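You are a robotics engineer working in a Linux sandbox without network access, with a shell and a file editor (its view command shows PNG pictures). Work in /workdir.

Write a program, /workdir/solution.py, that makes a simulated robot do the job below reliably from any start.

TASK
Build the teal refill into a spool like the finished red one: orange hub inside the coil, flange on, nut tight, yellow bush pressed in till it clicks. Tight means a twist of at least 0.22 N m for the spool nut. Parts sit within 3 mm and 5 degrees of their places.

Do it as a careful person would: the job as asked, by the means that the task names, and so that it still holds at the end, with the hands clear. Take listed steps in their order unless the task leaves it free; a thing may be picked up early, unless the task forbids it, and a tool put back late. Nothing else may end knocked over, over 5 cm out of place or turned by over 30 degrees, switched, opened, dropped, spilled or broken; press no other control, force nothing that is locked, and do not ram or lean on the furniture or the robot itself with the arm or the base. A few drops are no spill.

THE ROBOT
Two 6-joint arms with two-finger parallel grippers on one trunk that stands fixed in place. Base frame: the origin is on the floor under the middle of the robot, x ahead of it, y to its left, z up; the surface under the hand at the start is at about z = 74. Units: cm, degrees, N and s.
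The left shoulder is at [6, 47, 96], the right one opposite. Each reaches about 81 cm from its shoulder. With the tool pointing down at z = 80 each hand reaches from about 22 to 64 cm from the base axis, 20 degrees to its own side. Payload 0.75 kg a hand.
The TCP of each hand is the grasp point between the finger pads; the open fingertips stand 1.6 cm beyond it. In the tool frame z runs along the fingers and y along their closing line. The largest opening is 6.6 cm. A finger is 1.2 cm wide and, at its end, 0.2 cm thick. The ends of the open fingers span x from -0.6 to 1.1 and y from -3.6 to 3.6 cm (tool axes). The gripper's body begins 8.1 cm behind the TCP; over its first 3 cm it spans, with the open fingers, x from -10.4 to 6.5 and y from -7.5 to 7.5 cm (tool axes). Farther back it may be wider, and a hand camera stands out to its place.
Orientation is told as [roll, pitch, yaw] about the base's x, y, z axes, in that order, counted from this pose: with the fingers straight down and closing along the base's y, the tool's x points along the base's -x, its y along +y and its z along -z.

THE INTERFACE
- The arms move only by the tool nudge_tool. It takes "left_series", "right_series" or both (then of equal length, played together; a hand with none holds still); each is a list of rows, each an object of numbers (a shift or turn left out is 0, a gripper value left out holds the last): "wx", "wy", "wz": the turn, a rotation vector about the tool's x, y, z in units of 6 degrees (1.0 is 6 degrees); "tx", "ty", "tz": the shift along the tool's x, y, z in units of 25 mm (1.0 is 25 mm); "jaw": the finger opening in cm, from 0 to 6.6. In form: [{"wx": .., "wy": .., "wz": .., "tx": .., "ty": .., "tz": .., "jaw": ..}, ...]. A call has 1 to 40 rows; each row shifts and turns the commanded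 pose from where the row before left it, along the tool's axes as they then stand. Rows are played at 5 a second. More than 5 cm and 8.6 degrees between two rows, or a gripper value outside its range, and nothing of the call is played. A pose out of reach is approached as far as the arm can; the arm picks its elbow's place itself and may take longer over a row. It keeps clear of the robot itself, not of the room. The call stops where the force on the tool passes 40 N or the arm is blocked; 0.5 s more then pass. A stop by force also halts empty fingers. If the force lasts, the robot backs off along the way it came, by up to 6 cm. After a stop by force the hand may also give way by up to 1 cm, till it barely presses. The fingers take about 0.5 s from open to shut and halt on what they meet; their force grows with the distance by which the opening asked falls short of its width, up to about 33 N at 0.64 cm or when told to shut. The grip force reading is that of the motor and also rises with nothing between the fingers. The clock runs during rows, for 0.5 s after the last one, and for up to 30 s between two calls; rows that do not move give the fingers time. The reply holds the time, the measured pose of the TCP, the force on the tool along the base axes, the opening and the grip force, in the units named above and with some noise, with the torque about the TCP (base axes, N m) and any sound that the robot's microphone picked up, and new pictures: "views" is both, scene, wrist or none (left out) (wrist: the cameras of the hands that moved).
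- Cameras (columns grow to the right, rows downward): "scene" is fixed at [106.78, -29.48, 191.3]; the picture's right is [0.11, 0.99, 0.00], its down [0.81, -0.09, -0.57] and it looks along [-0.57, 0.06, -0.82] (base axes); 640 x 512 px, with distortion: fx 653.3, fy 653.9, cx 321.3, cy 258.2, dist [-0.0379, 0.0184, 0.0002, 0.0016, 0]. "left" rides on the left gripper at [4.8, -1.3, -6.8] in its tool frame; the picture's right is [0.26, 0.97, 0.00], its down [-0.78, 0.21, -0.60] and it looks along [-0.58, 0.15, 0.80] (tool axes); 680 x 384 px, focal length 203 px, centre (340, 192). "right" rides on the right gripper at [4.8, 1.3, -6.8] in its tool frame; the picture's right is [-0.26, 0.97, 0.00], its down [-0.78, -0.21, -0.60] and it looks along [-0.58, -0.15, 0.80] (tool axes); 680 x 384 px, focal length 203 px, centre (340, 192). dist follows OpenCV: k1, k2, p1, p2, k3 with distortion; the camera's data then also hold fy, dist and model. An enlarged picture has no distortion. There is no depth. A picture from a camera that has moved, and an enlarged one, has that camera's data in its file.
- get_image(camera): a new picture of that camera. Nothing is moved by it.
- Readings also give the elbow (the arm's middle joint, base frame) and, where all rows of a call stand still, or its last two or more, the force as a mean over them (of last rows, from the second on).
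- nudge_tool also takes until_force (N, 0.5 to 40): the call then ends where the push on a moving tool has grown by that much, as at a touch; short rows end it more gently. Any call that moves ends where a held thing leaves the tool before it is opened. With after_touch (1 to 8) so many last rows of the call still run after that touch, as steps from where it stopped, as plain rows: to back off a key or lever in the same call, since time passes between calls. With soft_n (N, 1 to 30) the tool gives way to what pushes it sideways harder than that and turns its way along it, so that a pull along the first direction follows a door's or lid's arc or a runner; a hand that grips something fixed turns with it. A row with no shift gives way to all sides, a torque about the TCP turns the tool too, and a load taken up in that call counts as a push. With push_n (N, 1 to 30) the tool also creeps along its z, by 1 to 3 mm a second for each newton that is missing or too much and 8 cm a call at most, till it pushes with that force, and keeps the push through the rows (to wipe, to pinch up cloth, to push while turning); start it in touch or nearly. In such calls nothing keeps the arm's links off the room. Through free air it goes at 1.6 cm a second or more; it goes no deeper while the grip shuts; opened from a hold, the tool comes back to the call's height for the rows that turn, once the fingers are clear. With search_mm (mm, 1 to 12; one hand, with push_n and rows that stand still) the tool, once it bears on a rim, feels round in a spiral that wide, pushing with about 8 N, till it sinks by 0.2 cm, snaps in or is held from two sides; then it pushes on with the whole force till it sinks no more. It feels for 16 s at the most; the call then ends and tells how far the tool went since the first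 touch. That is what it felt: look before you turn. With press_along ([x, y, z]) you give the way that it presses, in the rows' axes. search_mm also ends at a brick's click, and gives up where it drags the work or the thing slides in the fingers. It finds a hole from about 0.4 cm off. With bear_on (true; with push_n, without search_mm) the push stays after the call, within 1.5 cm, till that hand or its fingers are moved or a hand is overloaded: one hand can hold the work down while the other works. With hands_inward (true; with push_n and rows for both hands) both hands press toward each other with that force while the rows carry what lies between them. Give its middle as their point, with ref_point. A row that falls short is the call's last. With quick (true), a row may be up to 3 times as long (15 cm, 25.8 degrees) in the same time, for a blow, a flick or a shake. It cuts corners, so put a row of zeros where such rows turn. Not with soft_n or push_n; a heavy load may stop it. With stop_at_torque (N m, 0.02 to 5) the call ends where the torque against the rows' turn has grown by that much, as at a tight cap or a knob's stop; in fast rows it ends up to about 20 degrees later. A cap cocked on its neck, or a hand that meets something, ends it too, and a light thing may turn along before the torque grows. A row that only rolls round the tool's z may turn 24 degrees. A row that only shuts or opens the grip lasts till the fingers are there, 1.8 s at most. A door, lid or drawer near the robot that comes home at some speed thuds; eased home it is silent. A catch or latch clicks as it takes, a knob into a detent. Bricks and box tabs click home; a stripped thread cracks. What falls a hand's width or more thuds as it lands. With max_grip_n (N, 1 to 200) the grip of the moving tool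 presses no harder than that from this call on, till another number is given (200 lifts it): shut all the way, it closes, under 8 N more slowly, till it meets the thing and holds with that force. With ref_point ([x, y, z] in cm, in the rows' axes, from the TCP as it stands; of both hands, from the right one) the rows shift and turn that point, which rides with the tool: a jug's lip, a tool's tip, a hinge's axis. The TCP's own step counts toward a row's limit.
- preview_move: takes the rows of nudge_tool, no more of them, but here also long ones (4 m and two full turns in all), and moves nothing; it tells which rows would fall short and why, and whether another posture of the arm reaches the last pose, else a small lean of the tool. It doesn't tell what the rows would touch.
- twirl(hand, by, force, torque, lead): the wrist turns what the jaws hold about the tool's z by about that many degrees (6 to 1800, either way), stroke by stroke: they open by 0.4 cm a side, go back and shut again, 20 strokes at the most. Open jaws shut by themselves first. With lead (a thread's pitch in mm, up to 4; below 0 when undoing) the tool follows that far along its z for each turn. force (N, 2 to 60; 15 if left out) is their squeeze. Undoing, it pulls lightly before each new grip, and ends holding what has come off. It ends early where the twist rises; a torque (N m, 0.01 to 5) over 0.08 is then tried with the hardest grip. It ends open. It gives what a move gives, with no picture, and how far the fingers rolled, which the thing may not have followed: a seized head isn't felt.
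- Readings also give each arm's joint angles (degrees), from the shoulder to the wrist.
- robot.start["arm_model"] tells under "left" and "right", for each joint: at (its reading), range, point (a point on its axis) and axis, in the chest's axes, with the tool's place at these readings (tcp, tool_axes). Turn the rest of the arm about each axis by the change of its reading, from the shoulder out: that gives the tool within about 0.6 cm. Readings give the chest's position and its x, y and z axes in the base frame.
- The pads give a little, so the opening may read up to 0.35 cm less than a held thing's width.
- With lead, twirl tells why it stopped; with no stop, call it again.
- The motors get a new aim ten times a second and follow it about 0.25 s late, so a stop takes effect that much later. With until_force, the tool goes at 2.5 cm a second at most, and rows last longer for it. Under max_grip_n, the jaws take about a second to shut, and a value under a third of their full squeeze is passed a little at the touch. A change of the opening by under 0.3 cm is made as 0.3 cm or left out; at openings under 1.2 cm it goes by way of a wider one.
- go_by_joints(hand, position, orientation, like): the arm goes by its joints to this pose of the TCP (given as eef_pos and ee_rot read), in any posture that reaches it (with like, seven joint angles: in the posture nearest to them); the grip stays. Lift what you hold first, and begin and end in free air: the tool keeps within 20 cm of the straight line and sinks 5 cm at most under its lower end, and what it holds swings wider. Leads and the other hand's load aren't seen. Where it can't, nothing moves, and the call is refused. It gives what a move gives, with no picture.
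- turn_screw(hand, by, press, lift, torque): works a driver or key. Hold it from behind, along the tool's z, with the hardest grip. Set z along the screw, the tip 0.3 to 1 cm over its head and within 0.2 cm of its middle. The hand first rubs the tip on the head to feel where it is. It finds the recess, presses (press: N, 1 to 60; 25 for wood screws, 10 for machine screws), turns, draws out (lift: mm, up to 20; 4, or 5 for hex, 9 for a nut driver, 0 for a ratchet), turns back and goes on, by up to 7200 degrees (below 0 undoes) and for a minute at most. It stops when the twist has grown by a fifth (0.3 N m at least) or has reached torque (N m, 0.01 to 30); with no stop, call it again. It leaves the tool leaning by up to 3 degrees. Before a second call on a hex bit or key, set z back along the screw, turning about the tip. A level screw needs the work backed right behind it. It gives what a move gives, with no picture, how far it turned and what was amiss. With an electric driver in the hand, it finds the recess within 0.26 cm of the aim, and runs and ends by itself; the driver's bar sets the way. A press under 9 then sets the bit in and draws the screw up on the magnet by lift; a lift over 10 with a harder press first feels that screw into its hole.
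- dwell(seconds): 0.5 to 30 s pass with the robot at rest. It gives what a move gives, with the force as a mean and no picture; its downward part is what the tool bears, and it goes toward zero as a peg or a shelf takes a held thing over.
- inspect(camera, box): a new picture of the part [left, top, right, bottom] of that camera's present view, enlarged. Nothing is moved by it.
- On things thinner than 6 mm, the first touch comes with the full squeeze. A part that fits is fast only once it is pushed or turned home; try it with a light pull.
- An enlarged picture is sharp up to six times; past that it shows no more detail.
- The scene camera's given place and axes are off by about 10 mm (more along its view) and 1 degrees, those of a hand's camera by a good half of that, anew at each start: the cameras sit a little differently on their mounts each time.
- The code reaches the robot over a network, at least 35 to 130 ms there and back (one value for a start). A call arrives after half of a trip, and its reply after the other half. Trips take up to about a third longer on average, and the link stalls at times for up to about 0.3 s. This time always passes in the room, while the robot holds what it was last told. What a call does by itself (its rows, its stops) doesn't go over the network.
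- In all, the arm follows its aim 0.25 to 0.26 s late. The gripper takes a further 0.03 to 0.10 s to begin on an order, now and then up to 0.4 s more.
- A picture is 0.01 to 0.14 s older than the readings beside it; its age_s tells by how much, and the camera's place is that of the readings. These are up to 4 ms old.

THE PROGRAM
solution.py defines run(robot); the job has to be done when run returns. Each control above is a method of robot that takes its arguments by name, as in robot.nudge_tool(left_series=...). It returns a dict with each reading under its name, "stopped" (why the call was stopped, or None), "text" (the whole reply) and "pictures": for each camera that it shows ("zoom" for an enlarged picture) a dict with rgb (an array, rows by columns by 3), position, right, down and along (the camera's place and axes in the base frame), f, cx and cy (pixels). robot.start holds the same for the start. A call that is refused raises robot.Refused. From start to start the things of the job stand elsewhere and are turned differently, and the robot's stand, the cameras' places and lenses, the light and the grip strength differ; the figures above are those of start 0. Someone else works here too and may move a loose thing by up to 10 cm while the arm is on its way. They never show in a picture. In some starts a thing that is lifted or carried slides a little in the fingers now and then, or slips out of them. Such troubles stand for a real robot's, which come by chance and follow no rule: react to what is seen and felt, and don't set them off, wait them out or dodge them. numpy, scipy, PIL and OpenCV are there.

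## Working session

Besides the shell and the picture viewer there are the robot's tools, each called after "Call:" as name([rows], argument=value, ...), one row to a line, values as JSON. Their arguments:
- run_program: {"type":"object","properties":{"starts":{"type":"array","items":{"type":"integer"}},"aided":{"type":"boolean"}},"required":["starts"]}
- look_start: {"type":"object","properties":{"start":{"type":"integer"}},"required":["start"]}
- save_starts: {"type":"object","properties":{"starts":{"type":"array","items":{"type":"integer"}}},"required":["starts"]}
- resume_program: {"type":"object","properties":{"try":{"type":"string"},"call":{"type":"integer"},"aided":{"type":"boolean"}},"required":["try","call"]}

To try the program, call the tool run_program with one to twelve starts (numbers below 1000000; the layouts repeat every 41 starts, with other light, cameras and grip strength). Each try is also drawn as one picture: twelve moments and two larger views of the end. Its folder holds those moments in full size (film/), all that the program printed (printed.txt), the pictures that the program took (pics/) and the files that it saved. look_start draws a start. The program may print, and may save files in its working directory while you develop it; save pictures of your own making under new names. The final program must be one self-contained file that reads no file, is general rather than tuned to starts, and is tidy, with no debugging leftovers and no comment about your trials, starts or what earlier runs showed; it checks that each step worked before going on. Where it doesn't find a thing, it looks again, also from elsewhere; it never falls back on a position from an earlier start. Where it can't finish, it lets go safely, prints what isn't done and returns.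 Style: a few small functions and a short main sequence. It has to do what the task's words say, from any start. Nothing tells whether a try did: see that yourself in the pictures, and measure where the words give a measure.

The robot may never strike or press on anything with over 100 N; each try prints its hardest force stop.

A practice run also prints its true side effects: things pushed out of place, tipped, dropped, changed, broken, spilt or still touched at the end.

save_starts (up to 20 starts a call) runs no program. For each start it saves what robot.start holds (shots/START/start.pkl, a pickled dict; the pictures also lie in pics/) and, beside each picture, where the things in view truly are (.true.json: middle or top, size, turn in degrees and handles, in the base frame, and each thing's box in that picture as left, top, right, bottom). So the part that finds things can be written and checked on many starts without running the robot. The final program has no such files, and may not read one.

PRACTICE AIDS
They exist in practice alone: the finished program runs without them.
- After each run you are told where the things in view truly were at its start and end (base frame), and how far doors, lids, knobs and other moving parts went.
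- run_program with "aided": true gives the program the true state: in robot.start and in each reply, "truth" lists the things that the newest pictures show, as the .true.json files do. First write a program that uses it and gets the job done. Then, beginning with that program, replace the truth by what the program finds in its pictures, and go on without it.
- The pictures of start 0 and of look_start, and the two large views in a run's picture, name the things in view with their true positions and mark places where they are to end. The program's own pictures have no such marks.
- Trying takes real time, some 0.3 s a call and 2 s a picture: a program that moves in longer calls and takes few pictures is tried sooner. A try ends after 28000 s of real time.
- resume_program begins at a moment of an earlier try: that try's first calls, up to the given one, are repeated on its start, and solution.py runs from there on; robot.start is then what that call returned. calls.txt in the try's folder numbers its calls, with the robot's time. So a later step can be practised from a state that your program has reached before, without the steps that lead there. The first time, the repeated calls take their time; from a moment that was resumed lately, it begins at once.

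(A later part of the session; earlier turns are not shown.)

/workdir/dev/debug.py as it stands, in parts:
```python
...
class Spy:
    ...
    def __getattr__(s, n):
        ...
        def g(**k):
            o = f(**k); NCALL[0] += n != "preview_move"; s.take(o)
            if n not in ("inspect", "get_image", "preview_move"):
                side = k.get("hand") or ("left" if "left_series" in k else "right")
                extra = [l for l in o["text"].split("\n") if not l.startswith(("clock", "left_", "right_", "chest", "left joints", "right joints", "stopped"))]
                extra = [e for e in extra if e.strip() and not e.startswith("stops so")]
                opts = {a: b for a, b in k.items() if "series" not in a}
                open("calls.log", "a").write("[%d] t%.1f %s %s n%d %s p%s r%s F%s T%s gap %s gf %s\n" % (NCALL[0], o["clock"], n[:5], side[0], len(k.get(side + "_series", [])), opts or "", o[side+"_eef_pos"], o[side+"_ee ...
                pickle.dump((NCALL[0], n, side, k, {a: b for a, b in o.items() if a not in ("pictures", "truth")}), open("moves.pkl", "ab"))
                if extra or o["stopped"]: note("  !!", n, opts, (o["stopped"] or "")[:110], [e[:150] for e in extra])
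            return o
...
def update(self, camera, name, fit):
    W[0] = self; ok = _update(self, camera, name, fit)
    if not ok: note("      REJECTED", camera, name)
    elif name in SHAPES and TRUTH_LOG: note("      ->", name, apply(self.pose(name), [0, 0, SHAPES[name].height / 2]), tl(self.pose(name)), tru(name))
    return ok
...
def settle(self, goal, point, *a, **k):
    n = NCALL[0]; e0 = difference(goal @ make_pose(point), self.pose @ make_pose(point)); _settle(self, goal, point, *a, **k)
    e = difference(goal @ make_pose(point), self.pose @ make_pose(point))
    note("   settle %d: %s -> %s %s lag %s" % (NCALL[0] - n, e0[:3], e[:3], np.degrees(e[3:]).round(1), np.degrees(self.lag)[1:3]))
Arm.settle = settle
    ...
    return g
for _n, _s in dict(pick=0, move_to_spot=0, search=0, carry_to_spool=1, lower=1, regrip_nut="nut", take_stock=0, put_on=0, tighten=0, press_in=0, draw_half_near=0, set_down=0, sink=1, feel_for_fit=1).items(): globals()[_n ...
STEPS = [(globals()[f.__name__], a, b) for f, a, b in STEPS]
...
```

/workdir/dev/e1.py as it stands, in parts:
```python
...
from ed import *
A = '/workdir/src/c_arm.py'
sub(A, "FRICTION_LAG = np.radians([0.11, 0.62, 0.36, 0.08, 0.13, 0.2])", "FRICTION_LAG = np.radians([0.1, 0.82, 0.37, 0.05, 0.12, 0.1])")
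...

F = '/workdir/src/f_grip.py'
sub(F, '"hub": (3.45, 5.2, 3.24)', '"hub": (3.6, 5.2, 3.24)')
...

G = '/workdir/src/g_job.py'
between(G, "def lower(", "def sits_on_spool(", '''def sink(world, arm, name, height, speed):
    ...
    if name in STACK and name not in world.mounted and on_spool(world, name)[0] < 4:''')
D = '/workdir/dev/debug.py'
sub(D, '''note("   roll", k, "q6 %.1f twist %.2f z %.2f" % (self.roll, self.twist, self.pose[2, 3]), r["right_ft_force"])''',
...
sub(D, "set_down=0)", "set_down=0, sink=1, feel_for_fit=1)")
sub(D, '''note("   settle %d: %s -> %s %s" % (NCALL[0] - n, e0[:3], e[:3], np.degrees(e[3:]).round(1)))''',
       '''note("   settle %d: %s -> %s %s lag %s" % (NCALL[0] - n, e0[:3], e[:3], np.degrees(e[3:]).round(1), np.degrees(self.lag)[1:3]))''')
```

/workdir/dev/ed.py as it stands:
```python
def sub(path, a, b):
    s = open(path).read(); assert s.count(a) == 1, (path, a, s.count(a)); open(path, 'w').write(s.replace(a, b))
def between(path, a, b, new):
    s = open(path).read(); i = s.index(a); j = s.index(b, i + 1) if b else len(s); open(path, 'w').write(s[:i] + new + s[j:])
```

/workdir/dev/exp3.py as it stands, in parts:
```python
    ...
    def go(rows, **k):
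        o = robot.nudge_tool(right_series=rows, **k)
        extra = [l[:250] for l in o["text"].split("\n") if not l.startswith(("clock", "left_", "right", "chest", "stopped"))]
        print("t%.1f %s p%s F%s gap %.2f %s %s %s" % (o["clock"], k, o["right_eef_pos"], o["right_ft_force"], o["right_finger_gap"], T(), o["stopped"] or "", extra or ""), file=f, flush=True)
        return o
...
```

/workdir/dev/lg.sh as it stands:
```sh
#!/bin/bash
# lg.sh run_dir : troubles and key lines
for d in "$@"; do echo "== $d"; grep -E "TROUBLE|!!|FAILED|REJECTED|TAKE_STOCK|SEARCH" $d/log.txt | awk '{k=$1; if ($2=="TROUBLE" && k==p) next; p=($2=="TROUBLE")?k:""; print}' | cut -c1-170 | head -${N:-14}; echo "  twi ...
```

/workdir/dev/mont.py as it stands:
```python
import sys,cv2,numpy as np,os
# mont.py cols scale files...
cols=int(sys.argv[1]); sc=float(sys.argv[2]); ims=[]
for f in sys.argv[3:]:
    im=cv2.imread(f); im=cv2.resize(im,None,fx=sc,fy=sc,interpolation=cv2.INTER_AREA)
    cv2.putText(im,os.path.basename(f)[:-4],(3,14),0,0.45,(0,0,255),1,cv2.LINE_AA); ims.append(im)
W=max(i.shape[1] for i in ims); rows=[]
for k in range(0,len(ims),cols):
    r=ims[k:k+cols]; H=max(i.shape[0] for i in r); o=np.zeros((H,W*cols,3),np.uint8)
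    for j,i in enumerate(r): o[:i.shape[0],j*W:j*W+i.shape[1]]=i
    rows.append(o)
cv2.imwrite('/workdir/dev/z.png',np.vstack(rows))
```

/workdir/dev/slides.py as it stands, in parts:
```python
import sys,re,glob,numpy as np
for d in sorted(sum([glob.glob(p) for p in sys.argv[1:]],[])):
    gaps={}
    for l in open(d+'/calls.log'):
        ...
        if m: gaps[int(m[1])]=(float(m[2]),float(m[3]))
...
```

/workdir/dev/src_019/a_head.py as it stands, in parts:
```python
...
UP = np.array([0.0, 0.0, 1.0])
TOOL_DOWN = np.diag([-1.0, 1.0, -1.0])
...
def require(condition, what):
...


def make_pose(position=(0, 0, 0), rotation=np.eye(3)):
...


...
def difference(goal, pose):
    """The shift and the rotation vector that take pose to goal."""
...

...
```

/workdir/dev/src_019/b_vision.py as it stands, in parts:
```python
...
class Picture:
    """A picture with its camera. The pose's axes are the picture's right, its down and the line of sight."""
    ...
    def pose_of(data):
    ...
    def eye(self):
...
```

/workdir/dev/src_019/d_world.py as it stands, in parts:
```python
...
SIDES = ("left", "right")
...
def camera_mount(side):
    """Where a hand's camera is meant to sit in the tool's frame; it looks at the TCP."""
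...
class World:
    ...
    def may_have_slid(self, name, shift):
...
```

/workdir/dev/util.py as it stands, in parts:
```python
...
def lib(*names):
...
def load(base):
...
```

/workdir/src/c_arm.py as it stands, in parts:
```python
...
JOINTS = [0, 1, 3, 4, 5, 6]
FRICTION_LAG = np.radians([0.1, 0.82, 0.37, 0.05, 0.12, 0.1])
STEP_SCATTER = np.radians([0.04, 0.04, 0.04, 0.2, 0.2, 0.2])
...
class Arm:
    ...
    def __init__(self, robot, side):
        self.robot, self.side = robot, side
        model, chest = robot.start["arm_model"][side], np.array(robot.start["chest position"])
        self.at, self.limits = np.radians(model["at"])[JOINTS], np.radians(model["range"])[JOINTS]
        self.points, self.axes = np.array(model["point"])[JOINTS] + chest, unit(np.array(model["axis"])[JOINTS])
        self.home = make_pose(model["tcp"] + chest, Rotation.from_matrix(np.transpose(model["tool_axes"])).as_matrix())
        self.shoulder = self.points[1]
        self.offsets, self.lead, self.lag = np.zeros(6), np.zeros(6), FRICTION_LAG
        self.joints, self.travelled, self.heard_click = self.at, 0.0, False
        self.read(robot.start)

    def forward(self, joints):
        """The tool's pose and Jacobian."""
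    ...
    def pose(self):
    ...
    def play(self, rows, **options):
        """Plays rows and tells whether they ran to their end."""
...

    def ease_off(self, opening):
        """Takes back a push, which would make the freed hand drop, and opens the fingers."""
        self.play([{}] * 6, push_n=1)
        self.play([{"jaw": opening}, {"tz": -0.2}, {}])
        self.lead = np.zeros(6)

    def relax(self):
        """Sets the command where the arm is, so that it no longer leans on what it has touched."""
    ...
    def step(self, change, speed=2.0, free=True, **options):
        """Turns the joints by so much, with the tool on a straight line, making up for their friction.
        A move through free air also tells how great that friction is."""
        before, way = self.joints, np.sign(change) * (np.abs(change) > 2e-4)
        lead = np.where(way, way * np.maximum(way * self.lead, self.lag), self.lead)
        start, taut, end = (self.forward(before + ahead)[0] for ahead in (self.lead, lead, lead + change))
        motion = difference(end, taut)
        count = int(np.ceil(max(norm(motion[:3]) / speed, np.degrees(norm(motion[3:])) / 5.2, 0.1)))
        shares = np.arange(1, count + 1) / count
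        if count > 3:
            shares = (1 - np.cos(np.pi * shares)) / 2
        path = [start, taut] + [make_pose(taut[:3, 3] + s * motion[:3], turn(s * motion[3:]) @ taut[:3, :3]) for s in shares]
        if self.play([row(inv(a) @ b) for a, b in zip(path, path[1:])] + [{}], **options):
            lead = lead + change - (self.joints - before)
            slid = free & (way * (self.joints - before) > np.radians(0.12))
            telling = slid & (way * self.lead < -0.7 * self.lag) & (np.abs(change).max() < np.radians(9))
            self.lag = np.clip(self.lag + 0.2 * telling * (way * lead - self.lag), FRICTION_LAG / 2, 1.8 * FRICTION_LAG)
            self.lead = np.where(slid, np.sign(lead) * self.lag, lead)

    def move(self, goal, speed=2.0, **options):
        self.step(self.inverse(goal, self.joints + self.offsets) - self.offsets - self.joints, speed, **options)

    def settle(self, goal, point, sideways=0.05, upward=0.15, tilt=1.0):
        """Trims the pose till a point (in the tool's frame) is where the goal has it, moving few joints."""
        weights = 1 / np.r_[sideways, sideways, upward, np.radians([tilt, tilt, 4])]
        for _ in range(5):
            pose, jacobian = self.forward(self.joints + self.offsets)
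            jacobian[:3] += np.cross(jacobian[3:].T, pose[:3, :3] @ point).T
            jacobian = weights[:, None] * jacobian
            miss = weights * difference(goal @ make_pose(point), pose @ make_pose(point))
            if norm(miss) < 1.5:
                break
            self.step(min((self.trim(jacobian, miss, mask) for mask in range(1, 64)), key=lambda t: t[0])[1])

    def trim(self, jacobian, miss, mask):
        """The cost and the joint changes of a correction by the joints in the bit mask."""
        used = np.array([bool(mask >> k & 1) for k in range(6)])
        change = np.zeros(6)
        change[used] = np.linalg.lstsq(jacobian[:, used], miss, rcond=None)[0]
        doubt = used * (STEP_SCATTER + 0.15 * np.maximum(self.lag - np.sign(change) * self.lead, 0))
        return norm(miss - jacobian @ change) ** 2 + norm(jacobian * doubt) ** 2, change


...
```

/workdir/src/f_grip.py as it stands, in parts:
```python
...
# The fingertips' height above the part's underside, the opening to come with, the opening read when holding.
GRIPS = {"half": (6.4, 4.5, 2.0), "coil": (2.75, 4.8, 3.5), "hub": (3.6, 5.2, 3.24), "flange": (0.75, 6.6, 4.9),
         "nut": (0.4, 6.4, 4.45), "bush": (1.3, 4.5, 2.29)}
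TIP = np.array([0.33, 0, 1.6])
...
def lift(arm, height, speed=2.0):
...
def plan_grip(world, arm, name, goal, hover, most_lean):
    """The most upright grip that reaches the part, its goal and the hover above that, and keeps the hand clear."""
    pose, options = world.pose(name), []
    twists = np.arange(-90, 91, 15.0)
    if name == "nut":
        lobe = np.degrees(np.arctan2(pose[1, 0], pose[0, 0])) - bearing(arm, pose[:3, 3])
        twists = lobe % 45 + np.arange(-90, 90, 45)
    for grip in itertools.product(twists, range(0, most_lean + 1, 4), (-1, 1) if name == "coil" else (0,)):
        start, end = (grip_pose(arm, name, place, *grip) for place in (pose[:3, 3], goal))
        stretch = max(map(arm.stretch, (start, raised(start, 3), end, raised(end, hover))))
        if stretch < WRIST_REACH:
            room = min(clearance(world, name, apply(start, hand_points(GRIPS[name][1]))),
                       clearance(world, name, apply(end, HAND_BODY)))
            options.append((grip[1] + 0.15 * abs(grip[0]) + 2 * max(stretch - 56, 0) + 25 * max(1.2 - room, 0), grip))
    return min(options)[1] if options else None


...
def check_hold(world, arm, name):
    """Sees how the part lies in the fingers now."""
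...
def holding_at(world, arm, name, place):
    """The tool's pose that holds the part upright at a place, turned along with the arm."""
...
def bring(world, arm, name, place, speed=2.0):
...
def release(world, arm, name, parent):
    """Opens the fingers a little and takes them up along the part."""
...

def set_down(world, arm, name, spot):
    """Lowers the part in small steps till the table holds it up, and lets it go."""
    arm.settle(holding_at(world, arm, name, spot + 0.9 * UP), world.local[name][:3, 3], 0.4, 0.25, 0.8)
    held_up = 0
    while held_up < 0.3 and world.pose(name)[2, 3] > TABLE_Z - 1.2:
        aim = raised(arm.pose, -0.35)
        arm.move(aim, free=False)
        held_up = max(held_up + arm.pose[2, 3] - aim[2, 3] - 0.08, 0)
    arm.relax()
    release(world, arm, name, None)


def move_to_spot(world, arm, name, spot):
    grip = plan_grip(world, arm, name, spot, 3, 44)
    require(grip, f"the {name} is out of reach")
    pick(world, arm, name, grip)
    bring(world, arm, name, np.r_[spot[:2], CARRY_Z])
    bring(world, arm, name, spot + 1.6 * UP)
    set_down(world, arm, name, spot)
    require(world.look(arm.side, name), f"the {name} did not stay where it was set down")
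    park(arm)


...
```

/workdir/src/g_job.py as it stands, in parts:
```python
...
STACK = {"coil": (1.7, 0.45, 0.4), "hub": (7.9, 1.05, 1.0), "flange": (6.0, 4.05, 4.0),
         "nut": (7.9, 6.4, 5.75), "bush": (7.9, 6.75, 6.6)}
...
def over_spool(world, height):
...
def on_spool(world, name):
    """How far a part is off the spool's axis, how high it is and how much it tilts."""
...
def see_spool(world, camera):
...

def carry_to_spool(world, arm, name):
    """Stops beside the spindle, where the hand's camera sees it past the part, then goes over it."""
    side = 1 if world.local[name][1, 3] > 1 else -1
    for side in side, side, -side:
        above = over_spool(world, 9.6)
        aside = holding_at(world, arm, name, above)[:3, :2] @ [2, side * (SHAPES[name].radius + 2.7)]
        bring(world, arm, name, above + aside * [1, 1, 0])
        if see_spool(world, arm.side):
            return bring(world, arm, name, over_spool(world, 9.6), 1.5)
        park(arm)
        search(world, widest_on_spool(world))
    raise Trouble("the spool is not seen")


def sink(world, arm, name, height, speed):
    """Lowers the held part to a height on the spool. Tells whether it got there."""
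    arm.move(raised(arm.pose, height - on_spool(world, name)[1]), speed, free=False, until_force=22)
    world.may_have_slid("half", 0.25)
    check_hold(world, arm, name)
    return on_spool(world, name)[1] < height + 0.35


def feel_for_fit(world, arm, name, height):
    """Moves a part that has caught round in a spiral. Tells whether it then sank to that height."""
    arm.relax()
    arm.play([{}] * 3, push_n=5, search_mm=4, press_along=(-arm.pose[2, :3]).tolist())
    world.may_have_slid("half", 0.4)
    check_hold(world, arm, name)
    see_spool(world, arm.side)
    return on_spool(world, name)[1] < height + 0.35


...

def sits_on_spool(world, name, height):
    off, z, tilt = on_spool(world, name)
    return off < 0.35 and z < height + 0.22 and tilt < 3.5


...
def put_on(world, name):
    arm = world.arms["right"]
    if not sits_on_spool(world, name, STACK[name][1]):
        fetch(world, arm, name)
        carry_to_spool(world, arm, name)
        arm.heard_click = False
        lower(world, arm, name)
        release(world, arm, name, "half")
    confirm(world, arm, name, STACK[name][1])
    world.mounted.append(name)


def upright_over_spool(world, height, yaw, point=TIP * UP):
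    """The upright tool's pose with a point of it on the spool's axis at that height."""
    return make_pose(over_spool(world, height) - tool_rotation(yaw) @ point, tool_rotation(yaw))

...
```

```bash
cd /workdir && grep -E "^\[(14[4-9]|15[0-6])\]" runs/021_start10/calls.log | sed 's/{.*}//' | cut -c1-150; grep -E "^\[(14[7-9]|15[0-6])\]" runs/021_start10/log.txt | cut -c1-420 | sed 's/{.*}//'; python3 dev/t_lag.py runs/021_start10 144 148; F=$(grep -E "^\[(147|149|152)\] +fit" runs/021_start10/log.txt | awk '{print "runs/021_start10/"$2".jpg"}'); python3 dev/mont.py 3 0.62 $F
```

```text
[144] t175.6 nudge r n3  p[57.52, -29.56, 87.25] r[2.8, -1.7, 16.3] F[7.1, 1.6, 3.3] T[-0.07, 0.24, 0.06] gap 3.24 gf 32.8
[145] t176.8 nudge r n3  p[57.19, -29.6, 86.85] r[2.8, -0.9, 16.6] F[-5.1, -2.3, 1.3] T[0.16, -0.2, -0.05] gap 3.24 gf 33.1
[146] t178.6 nudge r n6  p[57.32, -29.49, 85.66] r[2.7, -1.2, 16.5] F[4.4, 1.3, 3.5] T[-0.11, 0.25, 0.02] gap 3.24 gf 33.0
[148] t182.2 nudge r n9  p[57.92, -29.27, 83.15] r[2.6, -3.1, 16.1] F[-11.0, -3.8, -1.1] T[0.08, -0.27, -0.04] gap 3.24 gf 32.7
[150] t183.5 nudge r n2  p[57.92, -29.28, 83.16] r[2.6, -3.1, 16.1] F[-11.3, -3.4, -0.5] T[0.1, -0.26, -0.03] gap 3.24 gf 33.4
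[151] t201.1 nudge r n3  p[58.24, -29.25, 83.11] r[2.7, -4.3, 15.9] F[-11.2, -4.1, 6.8] T[-0.02, -0.37, 0.08] gap 3.2 gf 33.3
[155] t204.1 nudge r n8  p[57.73, -29.38, 87.05] r[2.7, -2.7, 16.4] F[0.5, -0.4, -7.4] T[0.13, -0.29, -0.01] gap 3.2 gf 32.8
[156] t205.3 nudge r n3  p[58.39, -29.13, 87.61] r[3.5, -2.2, 17.2] F[-13.4, -4.2, 0.1] T[-0.11, 0.07, -0.02] gap 3.2 gf 33.1
[147]    fit051 wrist hub sh0.82 n189 b0.86 reach0.9 d[ 0.   -0.   -0.01] tilt[-0.18  0.19]
[147]   REL sink hub [0.09 0.05 6.51] [-0.02 -0.26] | T [0.1 0.1 6.4] tilt 0 yaw -152.0; half [56.9, -29.7] yaw -178.0
[147] SINK right hub 1.05 0.8
[148]   !! nudge_tool  stopped in row 8 (right hand): the force on the tool changed by as much as was asked; the commanded pose now l []
[149]    fit052 wrist hub sh0.77 n167 b0.57 reach0.9 d[-0.03 -0.07  0.11] tilt[-0.64 -1.53]
[149]   REL sink hub [0.83 0.28 4.11] [-0.48 -1.97] | T [0.  0.  3.9] tilt 2 yaw -152.0; half [57.7, -29.4] yaw -178.0
[149] FEEL_FOR_FIT right hub 1.05
[151]   !! nudge_tool   ['the right tool went since the first touch: [0.07, -0.04, -0.01]']
[152]    fit053 wrist hub sh0.80 n168 b0.64 reach0.9 d[-0.03  0.    0.02] tilt[-0.19 -2.3 ]
[153]    fit054 wrist coil sh0.67 n95 b0.97 reach2.1 d[1.19 0.32 0.01] tilt[0.05 1.19]
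[154]    fit055 wrist half sh0.80 n40 b0.76 reach0.4 d[-0.    0.04  0.25] tilt[ 0.2  -0.77]
[154]   REL feel_for_fit hub [0.03 0.03 4.01] [-0.17 -2.66] | T [0.  0.1 3.9] tilt 3 yaw -151.0; half [58.0, -29.4] yaw 180.0
144   0.24  -0.00 -0.35 |   0.00  -0.02 -2.18 |   0.38   0.14 -2.69 |  -0.01  -0.01 -0.08 |   0.00  -0.44 -1.22 |   0.31   0.48 -0.05
145   0.09   0.06 -0.34 |   0.01   0.13 -0.43 |   0.58   0.54  0.89 |  -0.00   0.02 -0.02 |   0.00   0.14  0.86 |   0.00  -0.24  0.04
146  -0.01   0.11 -0.08 |   1.13   0.86 -2.10 |   1.06   0.75 -2.04 |  -0.00  -0.09 -0.01 |  -2.12  -1.92 -0.66 |   0.00   0.14 -0.01
```

View /workdir/dev/z.png

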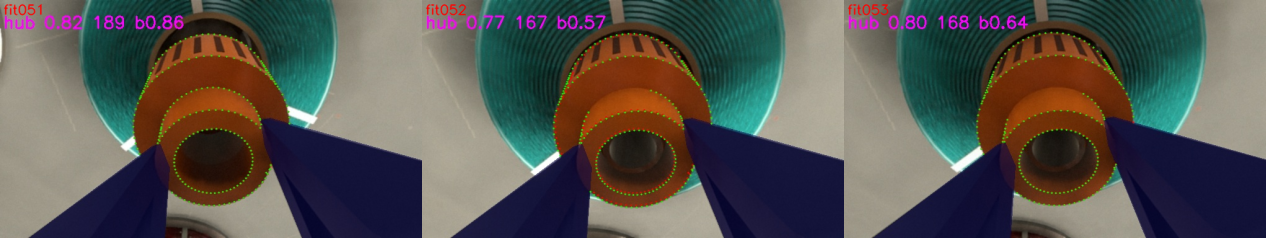

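```bash
cd /workdir && cat > dev/e2.py <<'EOF'
import sys; sys.path.insert(0, '/workdir/dev')
from ed import *
A = '/workdir/src/c_arm.py'
sub(A, "np.radians([0.1, 0.82, 0.37, 0.05, 0.12, 0.1])", "np.radians([0.1, 0.85, 0.36, 0.05, 0.12, 0.1])")
sub(A, "self.offsets, self.lead, self.lag = np.zeros(6), np.zeros(6), FRICTION_LAG", "self.offsets, self.lead = np.zeros(6), np.zeros(6)")
sub(A, '''making up for their friction.
        A move through free air also tells how great that friction is."""''', '''making up for their friction.
        Unless the move is through free air, what it falls short by stays in the command."""''')
sub(A, "np.maximum(way * self.lead, self.lag)", "np.maximum(way * self.lead, FRICTION_LAG)")
between(A, "            telling = ", "    def move(self", '''            self.lead = np.where(slid, np.sign(lead) * FRICTION_LAG, lead)

''')
sub(A, "np.maximum(self.lag - np.sign", "np.maximum(FRICTION_LAG - np.sign")
sub(A, "        for _ in range(5):\n            pose, jacobian = self.forward(self.joints + self.offsets)", "        for tried in range(8):\n            pose, jacobian = self.forward(self.joints + self.offsets)")
sub(A, "if norm(miss) < 1.5:", "if norm(miss) < 1.4 + 0.25 * tried:")

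F = '/workdir/src/f_grip.py'
sub(F, '''"hub": (3.6, 5.2, 3.24), "flange": (0.75, 6.6, 4.9),
         "nut": (0.4, 6.4, 4.45), "bush": (1.3, 4.5, 2.29)}''', '''"hub": (3.25, 4.6, 3.24), "flange": (0.65, 6.6, 4.9),
         "nut": (0.35, 6.4, 4.45), "bush": (1.05, 4.5, 2.29)}''')
sub(F, "2 * max(stretch - 56, 0)", "5 * max(stretch - 56, 0)")
between(F, "def set_down(", "def move_to_spot(", '''def sink(world, arm, name, place):
    """Lowers the part to a place in small steps, so that it presses but lightly on what may hold it up."""
    held_up = 0
    while held_up < 0.35 and world.pose(name)[2, 3] > place[2] + 0.12:
        aim = holding_at(world, arm, name, np.r_[place[:2], max(world.pose(name)[2, 3] - 0.4, place[2])])
        arm.move(aim, free=False)
        held_up = max(held_up + arm.pose[2, 3] - aim[2, 3] - 0.08, 0)


def set_down(world, arm, name, spot):
    sink(world, arm, name, spot - 1.2 * UP)
    arm.relax()
    release(world, arm, name, None)


''')
G = '/workdir/src/g_job.py'
between(G, "def sink(", "def sits_on_spool(", '''def got_down(world, arm, name):
    """Looks at the part and the spool after they have met. Tells whether the part is where it can be let go."""
    world.may_have_slid("half", 0.3)
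    check_hold(world, arm, name)
    return on_spool(world, name)[1] < STACK[name][1] + 0.35


def lower(world, arm, name):
    """Lines the part up just above its fit and lowers it. A flat part that catches is moved round in a spiral;
    the coil and the hub would tip in the fingers. Tells whether it went on."""
    gate, rest, _ = STACK[name]
    bring(world, arm, name, over_spool(world, gate + 0.7), 1)
    see_spool(world, arm.side)
    sink(world, arm, name, over_spool(world, gate))
    arm.settle(holding_at(world, arm, name, over_spool(world, gate)), world.local[name][:3, 3], upward=0.2)
    sink(world, arm, name, over_spool(world, rest))
    arm.relax()
    if got_down(world, arm, name):
        return True
    if name not in ("coil", "hub"):
        arm.play([{}] * 3, push_n=5, search_mm=4, press_along=(-arm.pose[2, :3]).tolist())
        arm.play([{}] * 6, push_n=1)
        arm.lead = np.zeros(6)
    return got_down(world, arm, name)


''')
sub(G, '''        carry_to_spool(world, arm, name)
        arm.heard_click = False
        lower(world, arm, name)
        release(world, arm, name, "half")
''', '''        arm.heard_click = False
        for tried in itertools.count(1):
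            carry_to_spool(world, arm, name)
            if lower(world, arm, name):
                break
            lift(arm, 9.6 - on_spool(world, name)[1], 1)
            world.may_have_slid("half", 0.4)
            require(tried < 5, f"the {name} does not go on")
        release(world, arm, name, "half")
''')
sub(A, '''    def ease_off(self, opening):
        """Takes back a push, which would make the freed hand drop, and opens the fingers."""
        self.play([{}] * 6, push_n=1)
        self.play([{"jaw": opening}, {"tz": -0.2}, {}])
        self.lead = np.zeros(6)
''', '''    def press(self, force, rows=6, **options):
        """Pushes straight down with that force. The push stays in the command."""
        self.play([{}] * rows, push_n=force, press_along=(-self.pose[2, :3]).tolist(), **options)
        self.lead = np.zeros(6)

    def ease_off(self, opening):
        """Takes back a push, which would make the freed hand drop, and opens the fingers."""
        self.press(1)
        self.play([{"jaw": opening}, {"tz": -0.2}, {}])
''')
sub(G, '''        arm.play([{}] * 3, push_n=5, search_mm=4, press_along=(-arm.pose[2, :3]).tolist())
        arm.play([{}] * 6, push_n=1)
        arm.lead = np.zeros(6)
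''', '''        arm.press(5, search_mm=4)
        arm.press(1)
''')
D = '/workdir/dev/debug.py'
sub(D, "sink=1, feel_for_fit=1)", "got_down=1)")
sub(D, ''' lag %s" % (NCALL[0] - n, e0[:3], e[:3], np.degrees(e[3:]).round(1), np.degrees(self.lag)[1:3]))''', '''" % (NCALL[0] - n, e0[:3], e[:3], np.degrees(e[3:]).round(1)))''')
sub(D, 'opts = {a: b for a, b in k.items() if "series" not in a}', 'opts = {a: b for a, b in k.items() if "series" not in a and a != "press_along"}')
EOF
python3 dev/e2.py && dev/build.sh abcdefg dev/debug.py; cat dev/exp3.py; cat dev/util.py
```

```text
import numpy as np
def run(robot):
    f = open("log.txt", "a")
    def T():
        o = robot.get_image(camera="right"); t = {x["name"].split()[-1]: x for x in o["truth"]}
        return "half %s flange %s tilt %s" % (t["half"]["centre"], t["flange"]["centre"], t["flange"]["tilt"])
    def go(rows, **k):
        o = robot.nudge_tool(right_series=rows, **k)
        extra = [l[:250] for l in o["text"].split("\n") if not l.startswith(("clock", "left_", "right", "chest", "stopped"))]
        print("t%.1f %s p%s F%s gap %.2f %s %s %s" % (o["clock"], k, o["right_eef_pos"], o["right_ft_force"], o["right_finger_gap"], T(), o["stopped"] or "", extra or ""), file=f, flush=True)
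        return o
    go([{}])
    go([{}] * 3, push_n=5, search_mm=4)
    go([{}] * 6, push_n=1)
import json,pickle,glob,os,sys,time,cv2,numpy as np
np.set_printoptions(suppress=True,linewidth=200,precision=2)
def lib(*names):
    g={}
    for f in sorted(glob.glob('/workdir/src/*.py')):
        if os.path.basename(f)[0] in names[0]: exec(compile(open(f).read(),f,'exec'),g)
    return g
def load(base):
    base=base[:-4] if base.endswith('.png') else base
    c=json.load(open(base+'.json')); c={k:(np.array(v) if isinstance(v,list) else v) for k,v in c.items()}
    c['rgb']=cv2.imread(base+'.png')[:,:,::-1].copy(); return c
def dots(im,uv,col=(0,255,0),r=10):
    for u,v in uv: cv2.circle(im,(int(u*16),int(v*16)),r,col,-1,cv2.LINE_AA,4)
def show(ims,cols,sc=1.0,out='/workdir/dev/z.png'):
    ims=[cv2.resize(i,None,fx=sc,fy=sc,interpolation=cv2.INTER_AREA) for i in ims]
    W=max(i.shape[1] for i in ims); rows=[]
    for k in range(0,len(ims),cols):
        r=ims[k:k+cols]; H=max(i.shape[0] for i in r); o=np.zeros((H,W*cols,3),np.uint8)
        for j,i in enumerate(r): o[:i.shape[0],j*W:j*W+i.shape[1]]=i
        rows.append(o)
    cv2.imwrite(out,np.vstack(rows)[:,:,::-1])
def true_things(log0):
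    return {t['name'].split()[-1]:t for t in log0}
```

Call:
run_program(starts=[11,12,13,14,15,16], aided=true)

```text
start 11: the program ran to its end; ended at 483 s after 401 calls; force stops 0; side effects: none; picture: runs/022_start11/film.png
truly, at the start (base frame, cm): empty spool half middle [43.3, -27.5, 77.8], turned -174.0 degrees; teal refill coil middle [40.0, -9.5, 75.8], turned 151.0 degrees; orange hub middle [47.6, 7.0, 76.7], turned -90.0 degrees; top flange middle [36.8, -52.3, 74.9], turned 37.0 degrees; spool nut middle [40.3, 7.0, 75.1], turned -90.0 degrees; yellow bush middle [34.9, 7.0, 75.5], turned -90.0 degrees; purple parts tray middle [42.1, 7.0, 74.7], turned -90.0 degrees
truly, at the end (base frame, cm): empty spool half middle [45.7, -26.6, 77.8], turned 0.0 degrees; teal refill coil middle [45.7, -26.6, 76.2], turned -55.0 degrees; orange hub middle [45.7, -26.6, 77.3], turned 23.0 degrees; top flange middle [45.7, -26.7, 78.9], turned -99.0 degrees; spool nut middle [45.7, -26.6, 80.5], turned 31.0 degrees; yellow bush middle [45.7, -26.6, 81.6], turned -126.0 degrees; purple parts tray middle [42.1, 7.1, 74.7], turned -90.0 degrees; finished red spool middle [68.5, -37.0, 78.3], turned -76.0 degrees

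start 12: the program ran to its end; ended at 425 s after 361 calls; force stops 0; side effects: none; picture: runs/022_start12/film.png
truly, at the start (base frame, cm): empty spool half middle [46.4, -32.2, 77.8], turned -72.0 degrees; teal refill coil middle [43.6, -9.9, 75.8], turned -50.0 degrees; orange hub middle [48.8, 7.2, 76.7], turned -88.0 degrees; top flange middle [49.1, -52.2, 74.9], turned 75.0 degrees; spool nut middle [41.5, 7.0, 75.1], turned -88.0 degrees; yellow bush middle [36.1, 6.8, 75.5], turned -88.0 degrees; purple parts tray middle [43.3, 7.0, 74.7], turned -88.0 degrees; finished red spool middle [68.9, -37.9, 78.3], turned -109.0 degrees
truly, at the end (base frame, cm): empty spool half middle [48.2, -31.8, 77.8], turned 102.0 degrees; teal refill coil middle [48.2, -31.8, 76.2], turned 100.0 degrees; orange hub middle [48.2, -31.8, 77.3], turned 19.0 degrees; top flange middle [48.2, -31.8, 78.9], turned -87.0 degrees; spool nut middle [48.2, -31.8, 80.5], turned 28.0 degrees; yellow bush middle [48.2, -31.8, 81.6], turned -130.0 degrees; purple parts tray middle [43.4, 7.0, 74.7], turned -88.0 degrees

start 13: the program ran to its end; ended at 493 s after 425 calls; force stops 0; side effects: none; picture: runs/022_start13/film.png
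truly, at the start (base frame, cm): empty spool half middle [46.7, -32.3, 77.8], turned 162.0 degrees; teal refill coil middle [40.1, -11.4, 75.8], turned 84.0 degrees; orange hub middle [47.8, 7.3, 76.7], turned -82.0 degrees; top flange middle [37.9, -54.4, 74.9], turned -124.0 degrees; spool nut middle [40.6, 6.4, 75.1], turned -82.0 degrees; yellow bush middle [35.2, 5.6, 75.5], turned -82.0 degrees; purple parts tray middle [42.3, 6.6, 74.7], turned -82.0 degrees
truly, at the end (base frame, cm): empty spool half middle [49.2, -31.4, 77.8], turned -39.0 degrees; teal refill coil middle [49.2, -31.4, 76.2], turned -144.0 degrees; orange hub middle [49.2, -31.4, 77.3], turned 22.0 degrees; top flange middle [49.2, -31.4, 78.9], turned 76.0 degrees; spool nut middle [49.2, -31.4, 80.5], turned 44.0 degrees; yellow bush middle [49.2, -31.4, 81.6], turned -139.0 degrees; purple parts tray middle [42.4, 6.7, 74.7], turned -83.0 degrees

start 14: the program ran to its end; ended at 89 s after 67 calls; force stops 0; side effects: none; picture: runs/022_start14/film.png
truly, at the start (base frame, cm): empty spool half middle [56.1, -23.0, 77.8], turned -90.0 degrees; teal refill coil middle [52.8, -5.7, 75.8], turned -146.0 degrees; orange hub middle [59.6, 11.1, 76.7], turned -94.0 degrees; top flange middle [50.5, -40.2, 74.9], turned -179.0 degrees; spool nut middle [52.3, 11.5, 75.1], turned -94.0 degrees; yellow bush middle [46.9, 11.9, 75.5], turned -94.0 degrees; purple parts tray middle [54.1, 11.4, 74.7], turned -94.0 degrees
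truly, at the end (base frame, cm): empty spool half middle [60.4, -18.9, 77.8], turned -90.0 degrees; teal refill coil middle [52.8, -5.7, 75.8], turned -146.0 degrees; orange hub middle [59.6, 11.1, 76.7], turned -94.0 degrees; top flange middle [50.5, -40.2, 74.9], turned -179.0 degrees; spool nut middle [52.3, 11.5, 75.1], turned -94.0 degrees; yellow bush middle [46.9, 11.9, 75.5], turned -94.0 degrees; purple parts tray middle [54.1, 11.4, 74.7], turned -94.0 degrees
Stopped: the half is not where it was. Not done: spool half within reach, coil on the spool half, hub inside the coil, flange on, nut on the spindle, nut tight, bush in the spindle, bush clicked home.

start 15: the program ran to its end; ended at 518 s after 424 calls; force stops 0; side effects: none; picture: runs/022_start15/film.png
truly, at the start (base frame, cm): empty spool half middle [56.3, -31.7, 77.8], turned 19.0 degrees; teal refill coil middle [49.9, -11.1, 75.8], turned -171.0 degrees; orange hub middle [57.8, 7.4, 76.7], turned -85.0 degrees; top flange middle [58.2, -54.0, 74.9], turned 160.0 degrees; spool nut middle [50.5, 6.8, 75.1], turned -85.0 degrees; yellow bush middle [45.1, 6.3, 75.5], turned -85.0 degrees; purple parts tray middle [52.3, 6.9, 74.7], turned -85.0 degrees; finished red spool middle [79.2, -36.7, 78.3], turned -119.0 degrees
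truly, at the end (base frame, cm): empty spool half middle [57.5, -24.1, 77.8], turned -164.0 degrees; teal refill coil middle [57.4, -24.2, 76.2], turned -14.0 degrees; orange hub middle [57.4, -24.1, 77.3], turned 38.0 degrees; top flange middle [57.4, -24.1, 78.9], turned 6.0 degrees; spool nut middle [57.5, -24.1, 80.5], turned 19.0 degrees; yellow bush middle [57.5, -24.1, 81.6], turned -115.0 degrees

start 16: the program ran to its end; ended at 511 s after 433 calls; force stops 0; side effects: none; picture: runs/022_start16/film.png
truly, at the start (base frame, cm): empty spool half middle [53.3, -29.8, 77.8], turned 25.0 degrees; teal refill coil middle [48.4, -12.0, 75.8], turned -178.0 degrees; orange hub middle [54.4, 5.5, 76.7], turned -93.0 degrees; top flange middle [53.0, -52.8, 74.9], turned -26.0 degrees; spool nut middle [47.1, 5.9, 75.1], turned -93.0 degrees; yellow bush middle [41.7, 6.1, 75.5], turned -93.0 degrees; purple parts tray middle [48.9, 5.8, 74.7], turned -93.0 degrees
truly, at the end (base frame, cm): empty spool half middle [46.0, -26.3, 77.8], turned -179.0 degrees; teal refill coil middle [46.0, -26.3, 76.2], turned -10.0 degrees; orange hub middle [46.0, -26.3, 77.3], turned 19.0 degrees; top flange middle [46.0, -26.4, 78.9], turned 170.0 degrees; spool nut middle [46.0, -26.3, 80.5], turned 1.0 degrees; yellow bush middle [46.0, -26.3, 81.6], turned -123.0 degrees
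```

```bash
cd /workdir; N=9 dev/lg.sh runs/022_* | cut -c1-150; python3 dev/st.py 'runs/022_*'; python3 dev/slides.py 'runs/022_*' | cut -c1-300; cut -c1-140 runs/022_start14/log.txt | sed -n '9,40p'
```

```text
== runs/022_start11
[172] TROUBLE in pick the flange is not where it was
[172] TAKE_STOCK flange
[176] SEARCH flange
[178] SEARCH coil
[217]   !! nudge_tool {'push_n': 5, 'search_mm': 4} stopped in row 6 (right hand): it sank and bears again, or is held from two sides; the commanded p
[390]   !! nudge_tool {'push_n': 20}  ['heard: snap']
  twists: | -0.08 | 0.07 | -0.06 | 0.33 | -0.04 -0.01 0.21 0.27 0.28 0.39 0.51 0.36 0.43 0.41 
== runs/022_start12
[350]   !! nudge_tool {'push_n': 12}  ['heard: snap']
  twists: | 0.00 | 0.11 | 0.08 | 0.32 | -0.10 0.15 0.22 0.33 0.32 0.36 0.55 0.55 
== runs/022_start13
[99]   !! nudge_tool {} stopped in row 5 (right hand): the held thing left the tool; the commanded pose is now the measured one []
[99] TROUBLE in pick the right hand was stopped: stopped in row 5 (right hand): the held thing left the tool; the commanded pose is now the measured o
[99] TAKE_STOCK hub
[103] SEARCH hub
[105] SEARCH coil
[241]   !! nudge_tool {'push_n': 5, 'search_mm': 4} stopped in row 6 (right hand): it sank and bears again, or is held from two sides; the commanded p
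[414]   !! nudge_tool {'push_n': 25}  ['heard: snap']
  twists: | 0.06 | 0.10 | -0.00 | 0.36 | -0.03 0.17 0.19 0.32 0.55 0.50 
== runs/022_start14
[30] TROUBLE in pick the fingers did not shut on the half
[30] TAKE_STOCK half
[34] SEARCH half
[41] TROUBLE in pick the half is not where it was
[41] TAKE_STOCK half
[45] SEARCH half
[52] TROUBLE in pick the half is not where it was
[52] TAKE_STOCK half
[56] SEARCH half
  twists: 
== runs/022_start15
[69]       REJECTED left hub
[69] TROUBLE in pick the hub is not between the fingers
[69] TAKE_STOCK hub
[73] SEARCH hub
[77] SEARCH coil
[375] SEARCH flange
[413]   !! nudge_tool {'push_n': 12}  ['heard: snap']
  twists: | 0.07 | 0.03 | 0.06 | 0.38 | 0.02 0.01 0.26 0.33 0.44 0.48 0.46 0.56 
== runs/022_start16
[36] SEARCH half
[143]       REJECTED right hub
[422]   !! nudge_tool {'push_n': 20}  ['heard: snap']
  twists: | 0.08 | 0.03 | -0.00 | 0.31 | 0.04 0.31 0.36 0.46 0.50 0.44 0.44 0.64 
runs/022_* 128 steps [28 36 28 25  8  1  1  0  1] xy0 50/90 [0.15 0.37] z0 [0.16 1.16] xy 50/90/97 [0.07 0.14 0.18] z [0.09 0.2  0.28]
runs/022_start11 hub: [68][0.15, -0.07, 0.23]
runs/022_start12 hub: [70][0.19, -0.06, 0.16]
runs/022_start13 hub: [68][-0.12, -0.01, 0.29] |hub: OUT[99]
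runs/022_start14 
runs/022_start15 coil: [31][-0.08, -0.28, -0.02]
runs/022_start16 hub: [143][-0.05, 0.01, -1.27] [144][-0.05, 0.01, -1.28]
[14]    fit009 scene flange sh0.98 n313 b1.00 reach1.8 d[-0.1  -0.03 -0.13] tilt[ 0.07 -0.04]
[15]    fit010 scene nut sh0.69 n132 b1.00 reach1.8 d[ 0.02 -0.09  0.5 ] tilt[-0.11  0.2 ]
[16]    fit011 scene bush sh0.95 n138 b0.91 reach1.8 d[-0.06 -0.12  0.32] tilt[ 0.16 -0.02]
[16] DRAW_HALF_NEAR half
[17] MOVE_TO_SPOT right half [ 53.75 -24.    74.  ]
[17] PICK right half (np.float64(0.0), 4, 0)
[20]    fit012 wrist half sh0.86 n209 b0.78 reach7.0 d[ 3.25  2.99 -0.33] tilt[-0.67  4.15]
[22]    fit013 wrist half sh0.81 n187 b0.64 reach0.8 d[0.23 0.07 0.3 ] tilt[-0.18  0.03]
[24]    settle 2: [ 0.04 -0.06  2.04] -> [ 0.04 -0.14 -0.09] [ 0.1 -0.7  0.1]
[26]    fit014 wrist half sh0.81 n185 b0.60 reach0.4 d[-0.03 -0.04  0.02] tilt[-0.12  0.07]
[29]    settle 3: [ 0.18  0.04 -0.02] -> [0.03 0.04 0.08] [-0.  -0.2  0.1]
[30] TROUBLE in pick the fingers did not shut on the half
[30] TROUBLE in move_to_spot the fingers did not shut on the half
[30] TROUBLE in draw_half_near the fingers did not shut on the half
[30] TAKE_STOCK half
[34] SEARCH half
[36]    fit015 scene half sh0.14 n38 b0.12 reach1.8 d[0.72 2.48 2.92] tilt[0.1  0.53]
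[37]    fit016 scene half sh0.91 n255 b1.00 reach1.8 d[ 0.09 -0.06 -0.13] tilt[ 0.09 -0.09]
[37] DRAW_HALF_NEAR half
[38] MOVE_TO_SPOT right half [ 53.  -22.5  74. ]
[38] PICK right half (np.float64(0.0), 36, 0)
[41]    fit017 wrist half sh0.03 n5 b0.00 reach1.5 d[-0.65 -1.78 -0.19] tilt[-0.81  2.16]
[41] TROUBLE in pick the half is not where it was
[41] TROUBLE in move_to_spot the half is not where it was
[41] TROUBLE in draw_half_near the half is not where it was
[41] TAKE_STOCK half
[45] SEARCH half
[47]    fit018 scene half sh0.12 n33 b0.16 reach1.8 d[0.79 2.79 3.31] tilt[0.04 0.33]
[48]    fit019 scene half sh0.92 n256 b1.00 reach1.8 d[ 0.09 -0.06 -0.11] tilt[ 0.07 -0.08]
[48] DRAW_HALF_NEAR half
[49] MOVE_TO_SPOT right half [ 53.  -22.5  74. ]
[49] PICK right half (np.float64(0.0), 36, 0)
```

```bash
cd /workdir && grep -E "^\[(5[6-9]|6[0-9]|7[0-9]|8[0-9])\]" runs/022_start15/log.txt | cut -c1-130 | head -24; grep -E "^\[(6[2-9])\]" runs/022_start15/calls.log | cut -c1-150;  grep -E "^\[(37[0-9])\]" runs/022_start15/log.txt | cut -c1-130; grep -E "^\[(3[0-9])\]" runs/022_start16/log.txt | cut -c1-130
```

```text
[56]    fit026 wrist coil sh0.95 n212 b0.94 reach1.1 d[-0.33 -0.   -0.14] tilt[ 0.19 -0.19]
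[56]   REL confirm coil [-0.01 -0.03  0.45] [ 0.2  -0.22] | T [0.   0.   0.39] tilt 0 yaw 167.0; half [56.6, -31.5] yaw 18.0
[56] PUT_ON hub
[59] MOVE_TO_SPOT left hub [38.5 -3.  74. ]
[59] PICK left hub (np.float64(0.0), 28, 0)
[62]    fit027 wrist hub sh0.95 n265 b1.00 reach6.2 d[-0.6   0.23  0.13] tilt[-2.49  1.47]
[64]    fit028 wrist hub sh0.90 n248 b1.00 reach0.5 d[-0.01 -0.04  0.04] tilt[0.01 0.13]
[67]    settle 3: [0.21 0.19 0.55] -> [ 0.03 -0.18  0.45] [-0.2 -0.5  0.1]
[69]    fit029 wrist hub sh0.93 n244 b1.00 reach0.4 d[ 0.43 -0.46 -0.05] tilt[0.11 0.08]
[69]       REJECTED left hub
[69] TROUBLE in pick the hub is not between the fingers
[69] TROUBLE in move_to_spot the hub is not between the fingers
[69] TROUBLE in put_on the hub is not between the fingers
[69] TAKE_STOCK hub
[73] SEARCH hub
[75]    fit030 scene hub sh0.09 n25 b0.02 reach1.8 d[ 1.11 -0.64 -1.26] tilt[ 0.24 -0.97]
[76]    fit031 scene hub sh0.21 n62 b0.34 reach1.8 d[ 1.02 -5.32 -2.75] tilt[-2.42  0.04]
[77]    fit032 scene hub sh0.91 n279 b1.00 reach1.8 d[ 0.07 -0.01  0.09] tilt[0.18 0.02]
[77] SEARCH coil
[79]    fit033 scene coil sh0.97 n230 b1.00 reach1.8 d[-0.15 -0.24 -0.05] tilt[-0.02  0.03]
[79] PUT_ON hub
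[80] MOVE_TO_SPOT left hub [38.  -2.5 74. ]
[80] PICK left hub (np.float64(0.0), 28, 0)
[83]    fit034 wrist hub sh0.88 n234 b1.00 reach1.3 d[0.01 0.06 0.01] tilt[-0.1  -0.03]
[63] t71.3 nudge l n4  p[57.14, 7.37, 82.2] r[-3.0, -27.9, -33.0] F[1.5, -0.3, 0.4] T[0.15, 0.01, -0.07] gap 4.6 gf 0.1
[65] t72.9 nudge l n3  p[57.27, 7.67, 82.07] r[-3.6, -27.7, -31.8] F[13.3, -10.6, -2.8] T[0.22, 0.17, -0.01] gap 4.6 gf 0.1
[66] t74.1 nudge l n3  p[57.28, 7.7, 82.07] r[-3.3, -27.8, -32.3] F[7.9, -6.8, -5.8] T[-0.22, -0.12, 0.07] gap 4.6 gf 0.0
[67] t75.3 nudge l n3  p[57.26, 7.73, 82.1] r[-3.3, -27.6, -32.3] F[6.1, -3.9, -7.4] T[-0.23, -0.22, 0.01] gap 4.6 gf 0.0
[68] t76.9 nudge l n5  p[57.42, 7.46, 79.42] r[-3.6, -28.2, -31.8] F[-6.5, 5.7, 15.0] T[0.17, 0.4, -0.18] gap 4.6 gf 0.4
[371]    fit125 wrist bush sh0.76 n88 b0.47 reach0.7 d[-0.01 -0.   -0.  ] tilt[1.72 0.15]
[372]    fit126 wrist flange sh0.11 n21 b0.03 reach1.4 d[-1.03  0.82  0.79] tilt[-2.61 -1.52]
[373]    fit127 wrist half sh0.16 n14 b0.14 reach1.4 d[-3.21 -0.24  2.2 ] tilt[ 1.65 -1.94]
[375] SEARCH flange
[377]    fit128 scene flange sh0.92 n210 b0.00 reach1.8 d[ 0.06  0.02 -0.2 ] tilt[ 0.04 -0.02]
[379]    fit129 wrist bush sh0.84 n98 b0.73 reach0.7 d[ 0.01  0.01 -0.  ] tilt[0.02 0.37]
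[31]    fit014 wrist coil sh0.87 n174 b1.00 reach0.9 d[-0.01 -0.    0.  ] tilt[-0.08  0.21]
[31] CARRY_TO_SPOOL right coil
[33]    fit015 wrist coil sh0.92 n181 b1.00 reach0.9 d[ 0.01  0.   -0.01] tilt[-0.01  0.11]
[34]    fit016 wrist half sh0.09 n14 b0.00 reach1.9 d[0.06 0.17 1.11] tilt[-2.6   0.72]
[36] SEARCH half
[38]    fit017 scene half sh0.16 n42 b0.00 reach1.8 d[1.28 2.43 1.52] tilt[-0.12  0.24]
[39]    fit018 scene half sh0.96 n257 b1.00 reach1.8 d[ 0.03  0.04 -0.04] tilt[-0.02 -0.02]
```

```bash
cd /workdir && cat > dev/t_mount.py <<'EOF'
import sys; sys.path.insert(0,'/workdir/dev')
from util import *
globals().update(lib('abcd'))
for s in (0,1,2,4,7,9,15):
    st=pickle.load(open(f'shots/{s}/start.pkl','rb'))
    for side in SIDES:
        R=Rotation.from_euler("xyz", st[side + "_ee_rot"], degrees=True).as_matrix() @ TOOL_DOWN
        T=make_pose(st[side+'_eef_pos'],R); P=Picture.pose_of(st['pictures'][side])@inv(camera_mount(side))
        d=difference(inv(T)@P,np.eye(4)); print(s,side,d[:3].round(3),np.degrees(d[3:]))
EOF
python3 dev/t_mount.py
```

```text
0 left [ 0.04 -0.03  0.18] [-0.02 -0.03 -0.09]
0 right [-0.05 -0.    0.  ] [-0.01 -0.07 -0.05]
1 left [-0.08 -0.02  0.13] [-0.1   0.03 -0.03]
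1 right [-0.02  0.03  0.02] [-0.17  0.04  0.04]
2 left [0.1  0.04 0.21] [-0.06 -0.11 -0.  ]
2 right [-0.   -0.02  0.01] [-0.05 -0.09  0.05]
4 left [ 0.21 -0.06  0.23] [-0.11  0.03  0.01]
4 right [ 0.02 -0.04 -0.01] [-0.04  0.09  0.03]
7 left [-0.03  0.07  0.18] [-0.07  0.02 -0.06]
7 right [0.02 0.01 0.02] [-0.03 -0.07 -0.02]
9 left [0.07 0.02 0.22] [ 0.05  0.02 -0.06]
9 right [ 0.   -0.03  0.03] [ 0.06  0.02 -0.  ]
15 left [0.05 0.04 0.19] [-0.02  0.03  0.09]
15 right [-0.01 -0.02 -0.  ] [-0.02  0.06  0.07]
```

```bash
cd /workdir && ls runs/022_start15/ | grep -v "^fit"; ls runs/022_start15/pics 2>/dev/null | head -4; ls pics | head -5; sed -n 60,64p runs/022_start15/calls.txt | cut -c1-200; python3 - <<'EOF'
import pickle
st=pickle.load(open('/workdir/shots/4/start.pkl','rb'))
print({k:v for k,v in st['pictures']['left'].items() if k!='rgb'}); print(st['left_eef_pos'],st['left_ee_rot'],st['left_joint angles']); print(st['arm_model']['left']['tcp'],st['arm_model']['left']['at']); print(st['right_eef_pos'],st['arm_model']['right']['tcp'],st['right_joint angles'],st['arm_model']['right']['at'])
EOF
```

```text
calls.log
calls.txt
film
film.png
log.txt
moves.pkl
pics
printed.txt
solution.py
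000_left.json
000_left.png
000_right.json
000_right.png
60 64.9 s nudge_tool
61 69.5 s nudge_tool
62 69.6 s inspect
63 71.3 s nudge_tool
64 71.5 s inspect
{'position': array([ 28.75,   9.12, 105.37]), 'right': array([-0.2519,  0.9676,  0.017 ]), 'down': array([0.7841, 0.1938, 0.5896]), 'along': array([ 0.5672,  0.1618, -0.8076]), 'f': 203.3, 'cx': 340.0, 'cy': 192.0, 'age_s': 0.025}
[33.65, 10.51, 98.78] [0.7, 0.7, -0.2] [52.8, 21.0, 0.0, 75.0, 0.1, 85.1, 52.5]
[33.65, 10.49, 2.79] [52.82, 21.01, 0.01, 74.95, 0.11, 85.07, 52.53]
[37.27, -18.72, 100.5] [37.24, -18.73, 4.5] [42.1, 13.2, 0.0, 83.3, 0.0, 84.4, 41.9] [42.15, 13.17, 0.0, 83.3, 0.0, 84.44, 41.91]
```

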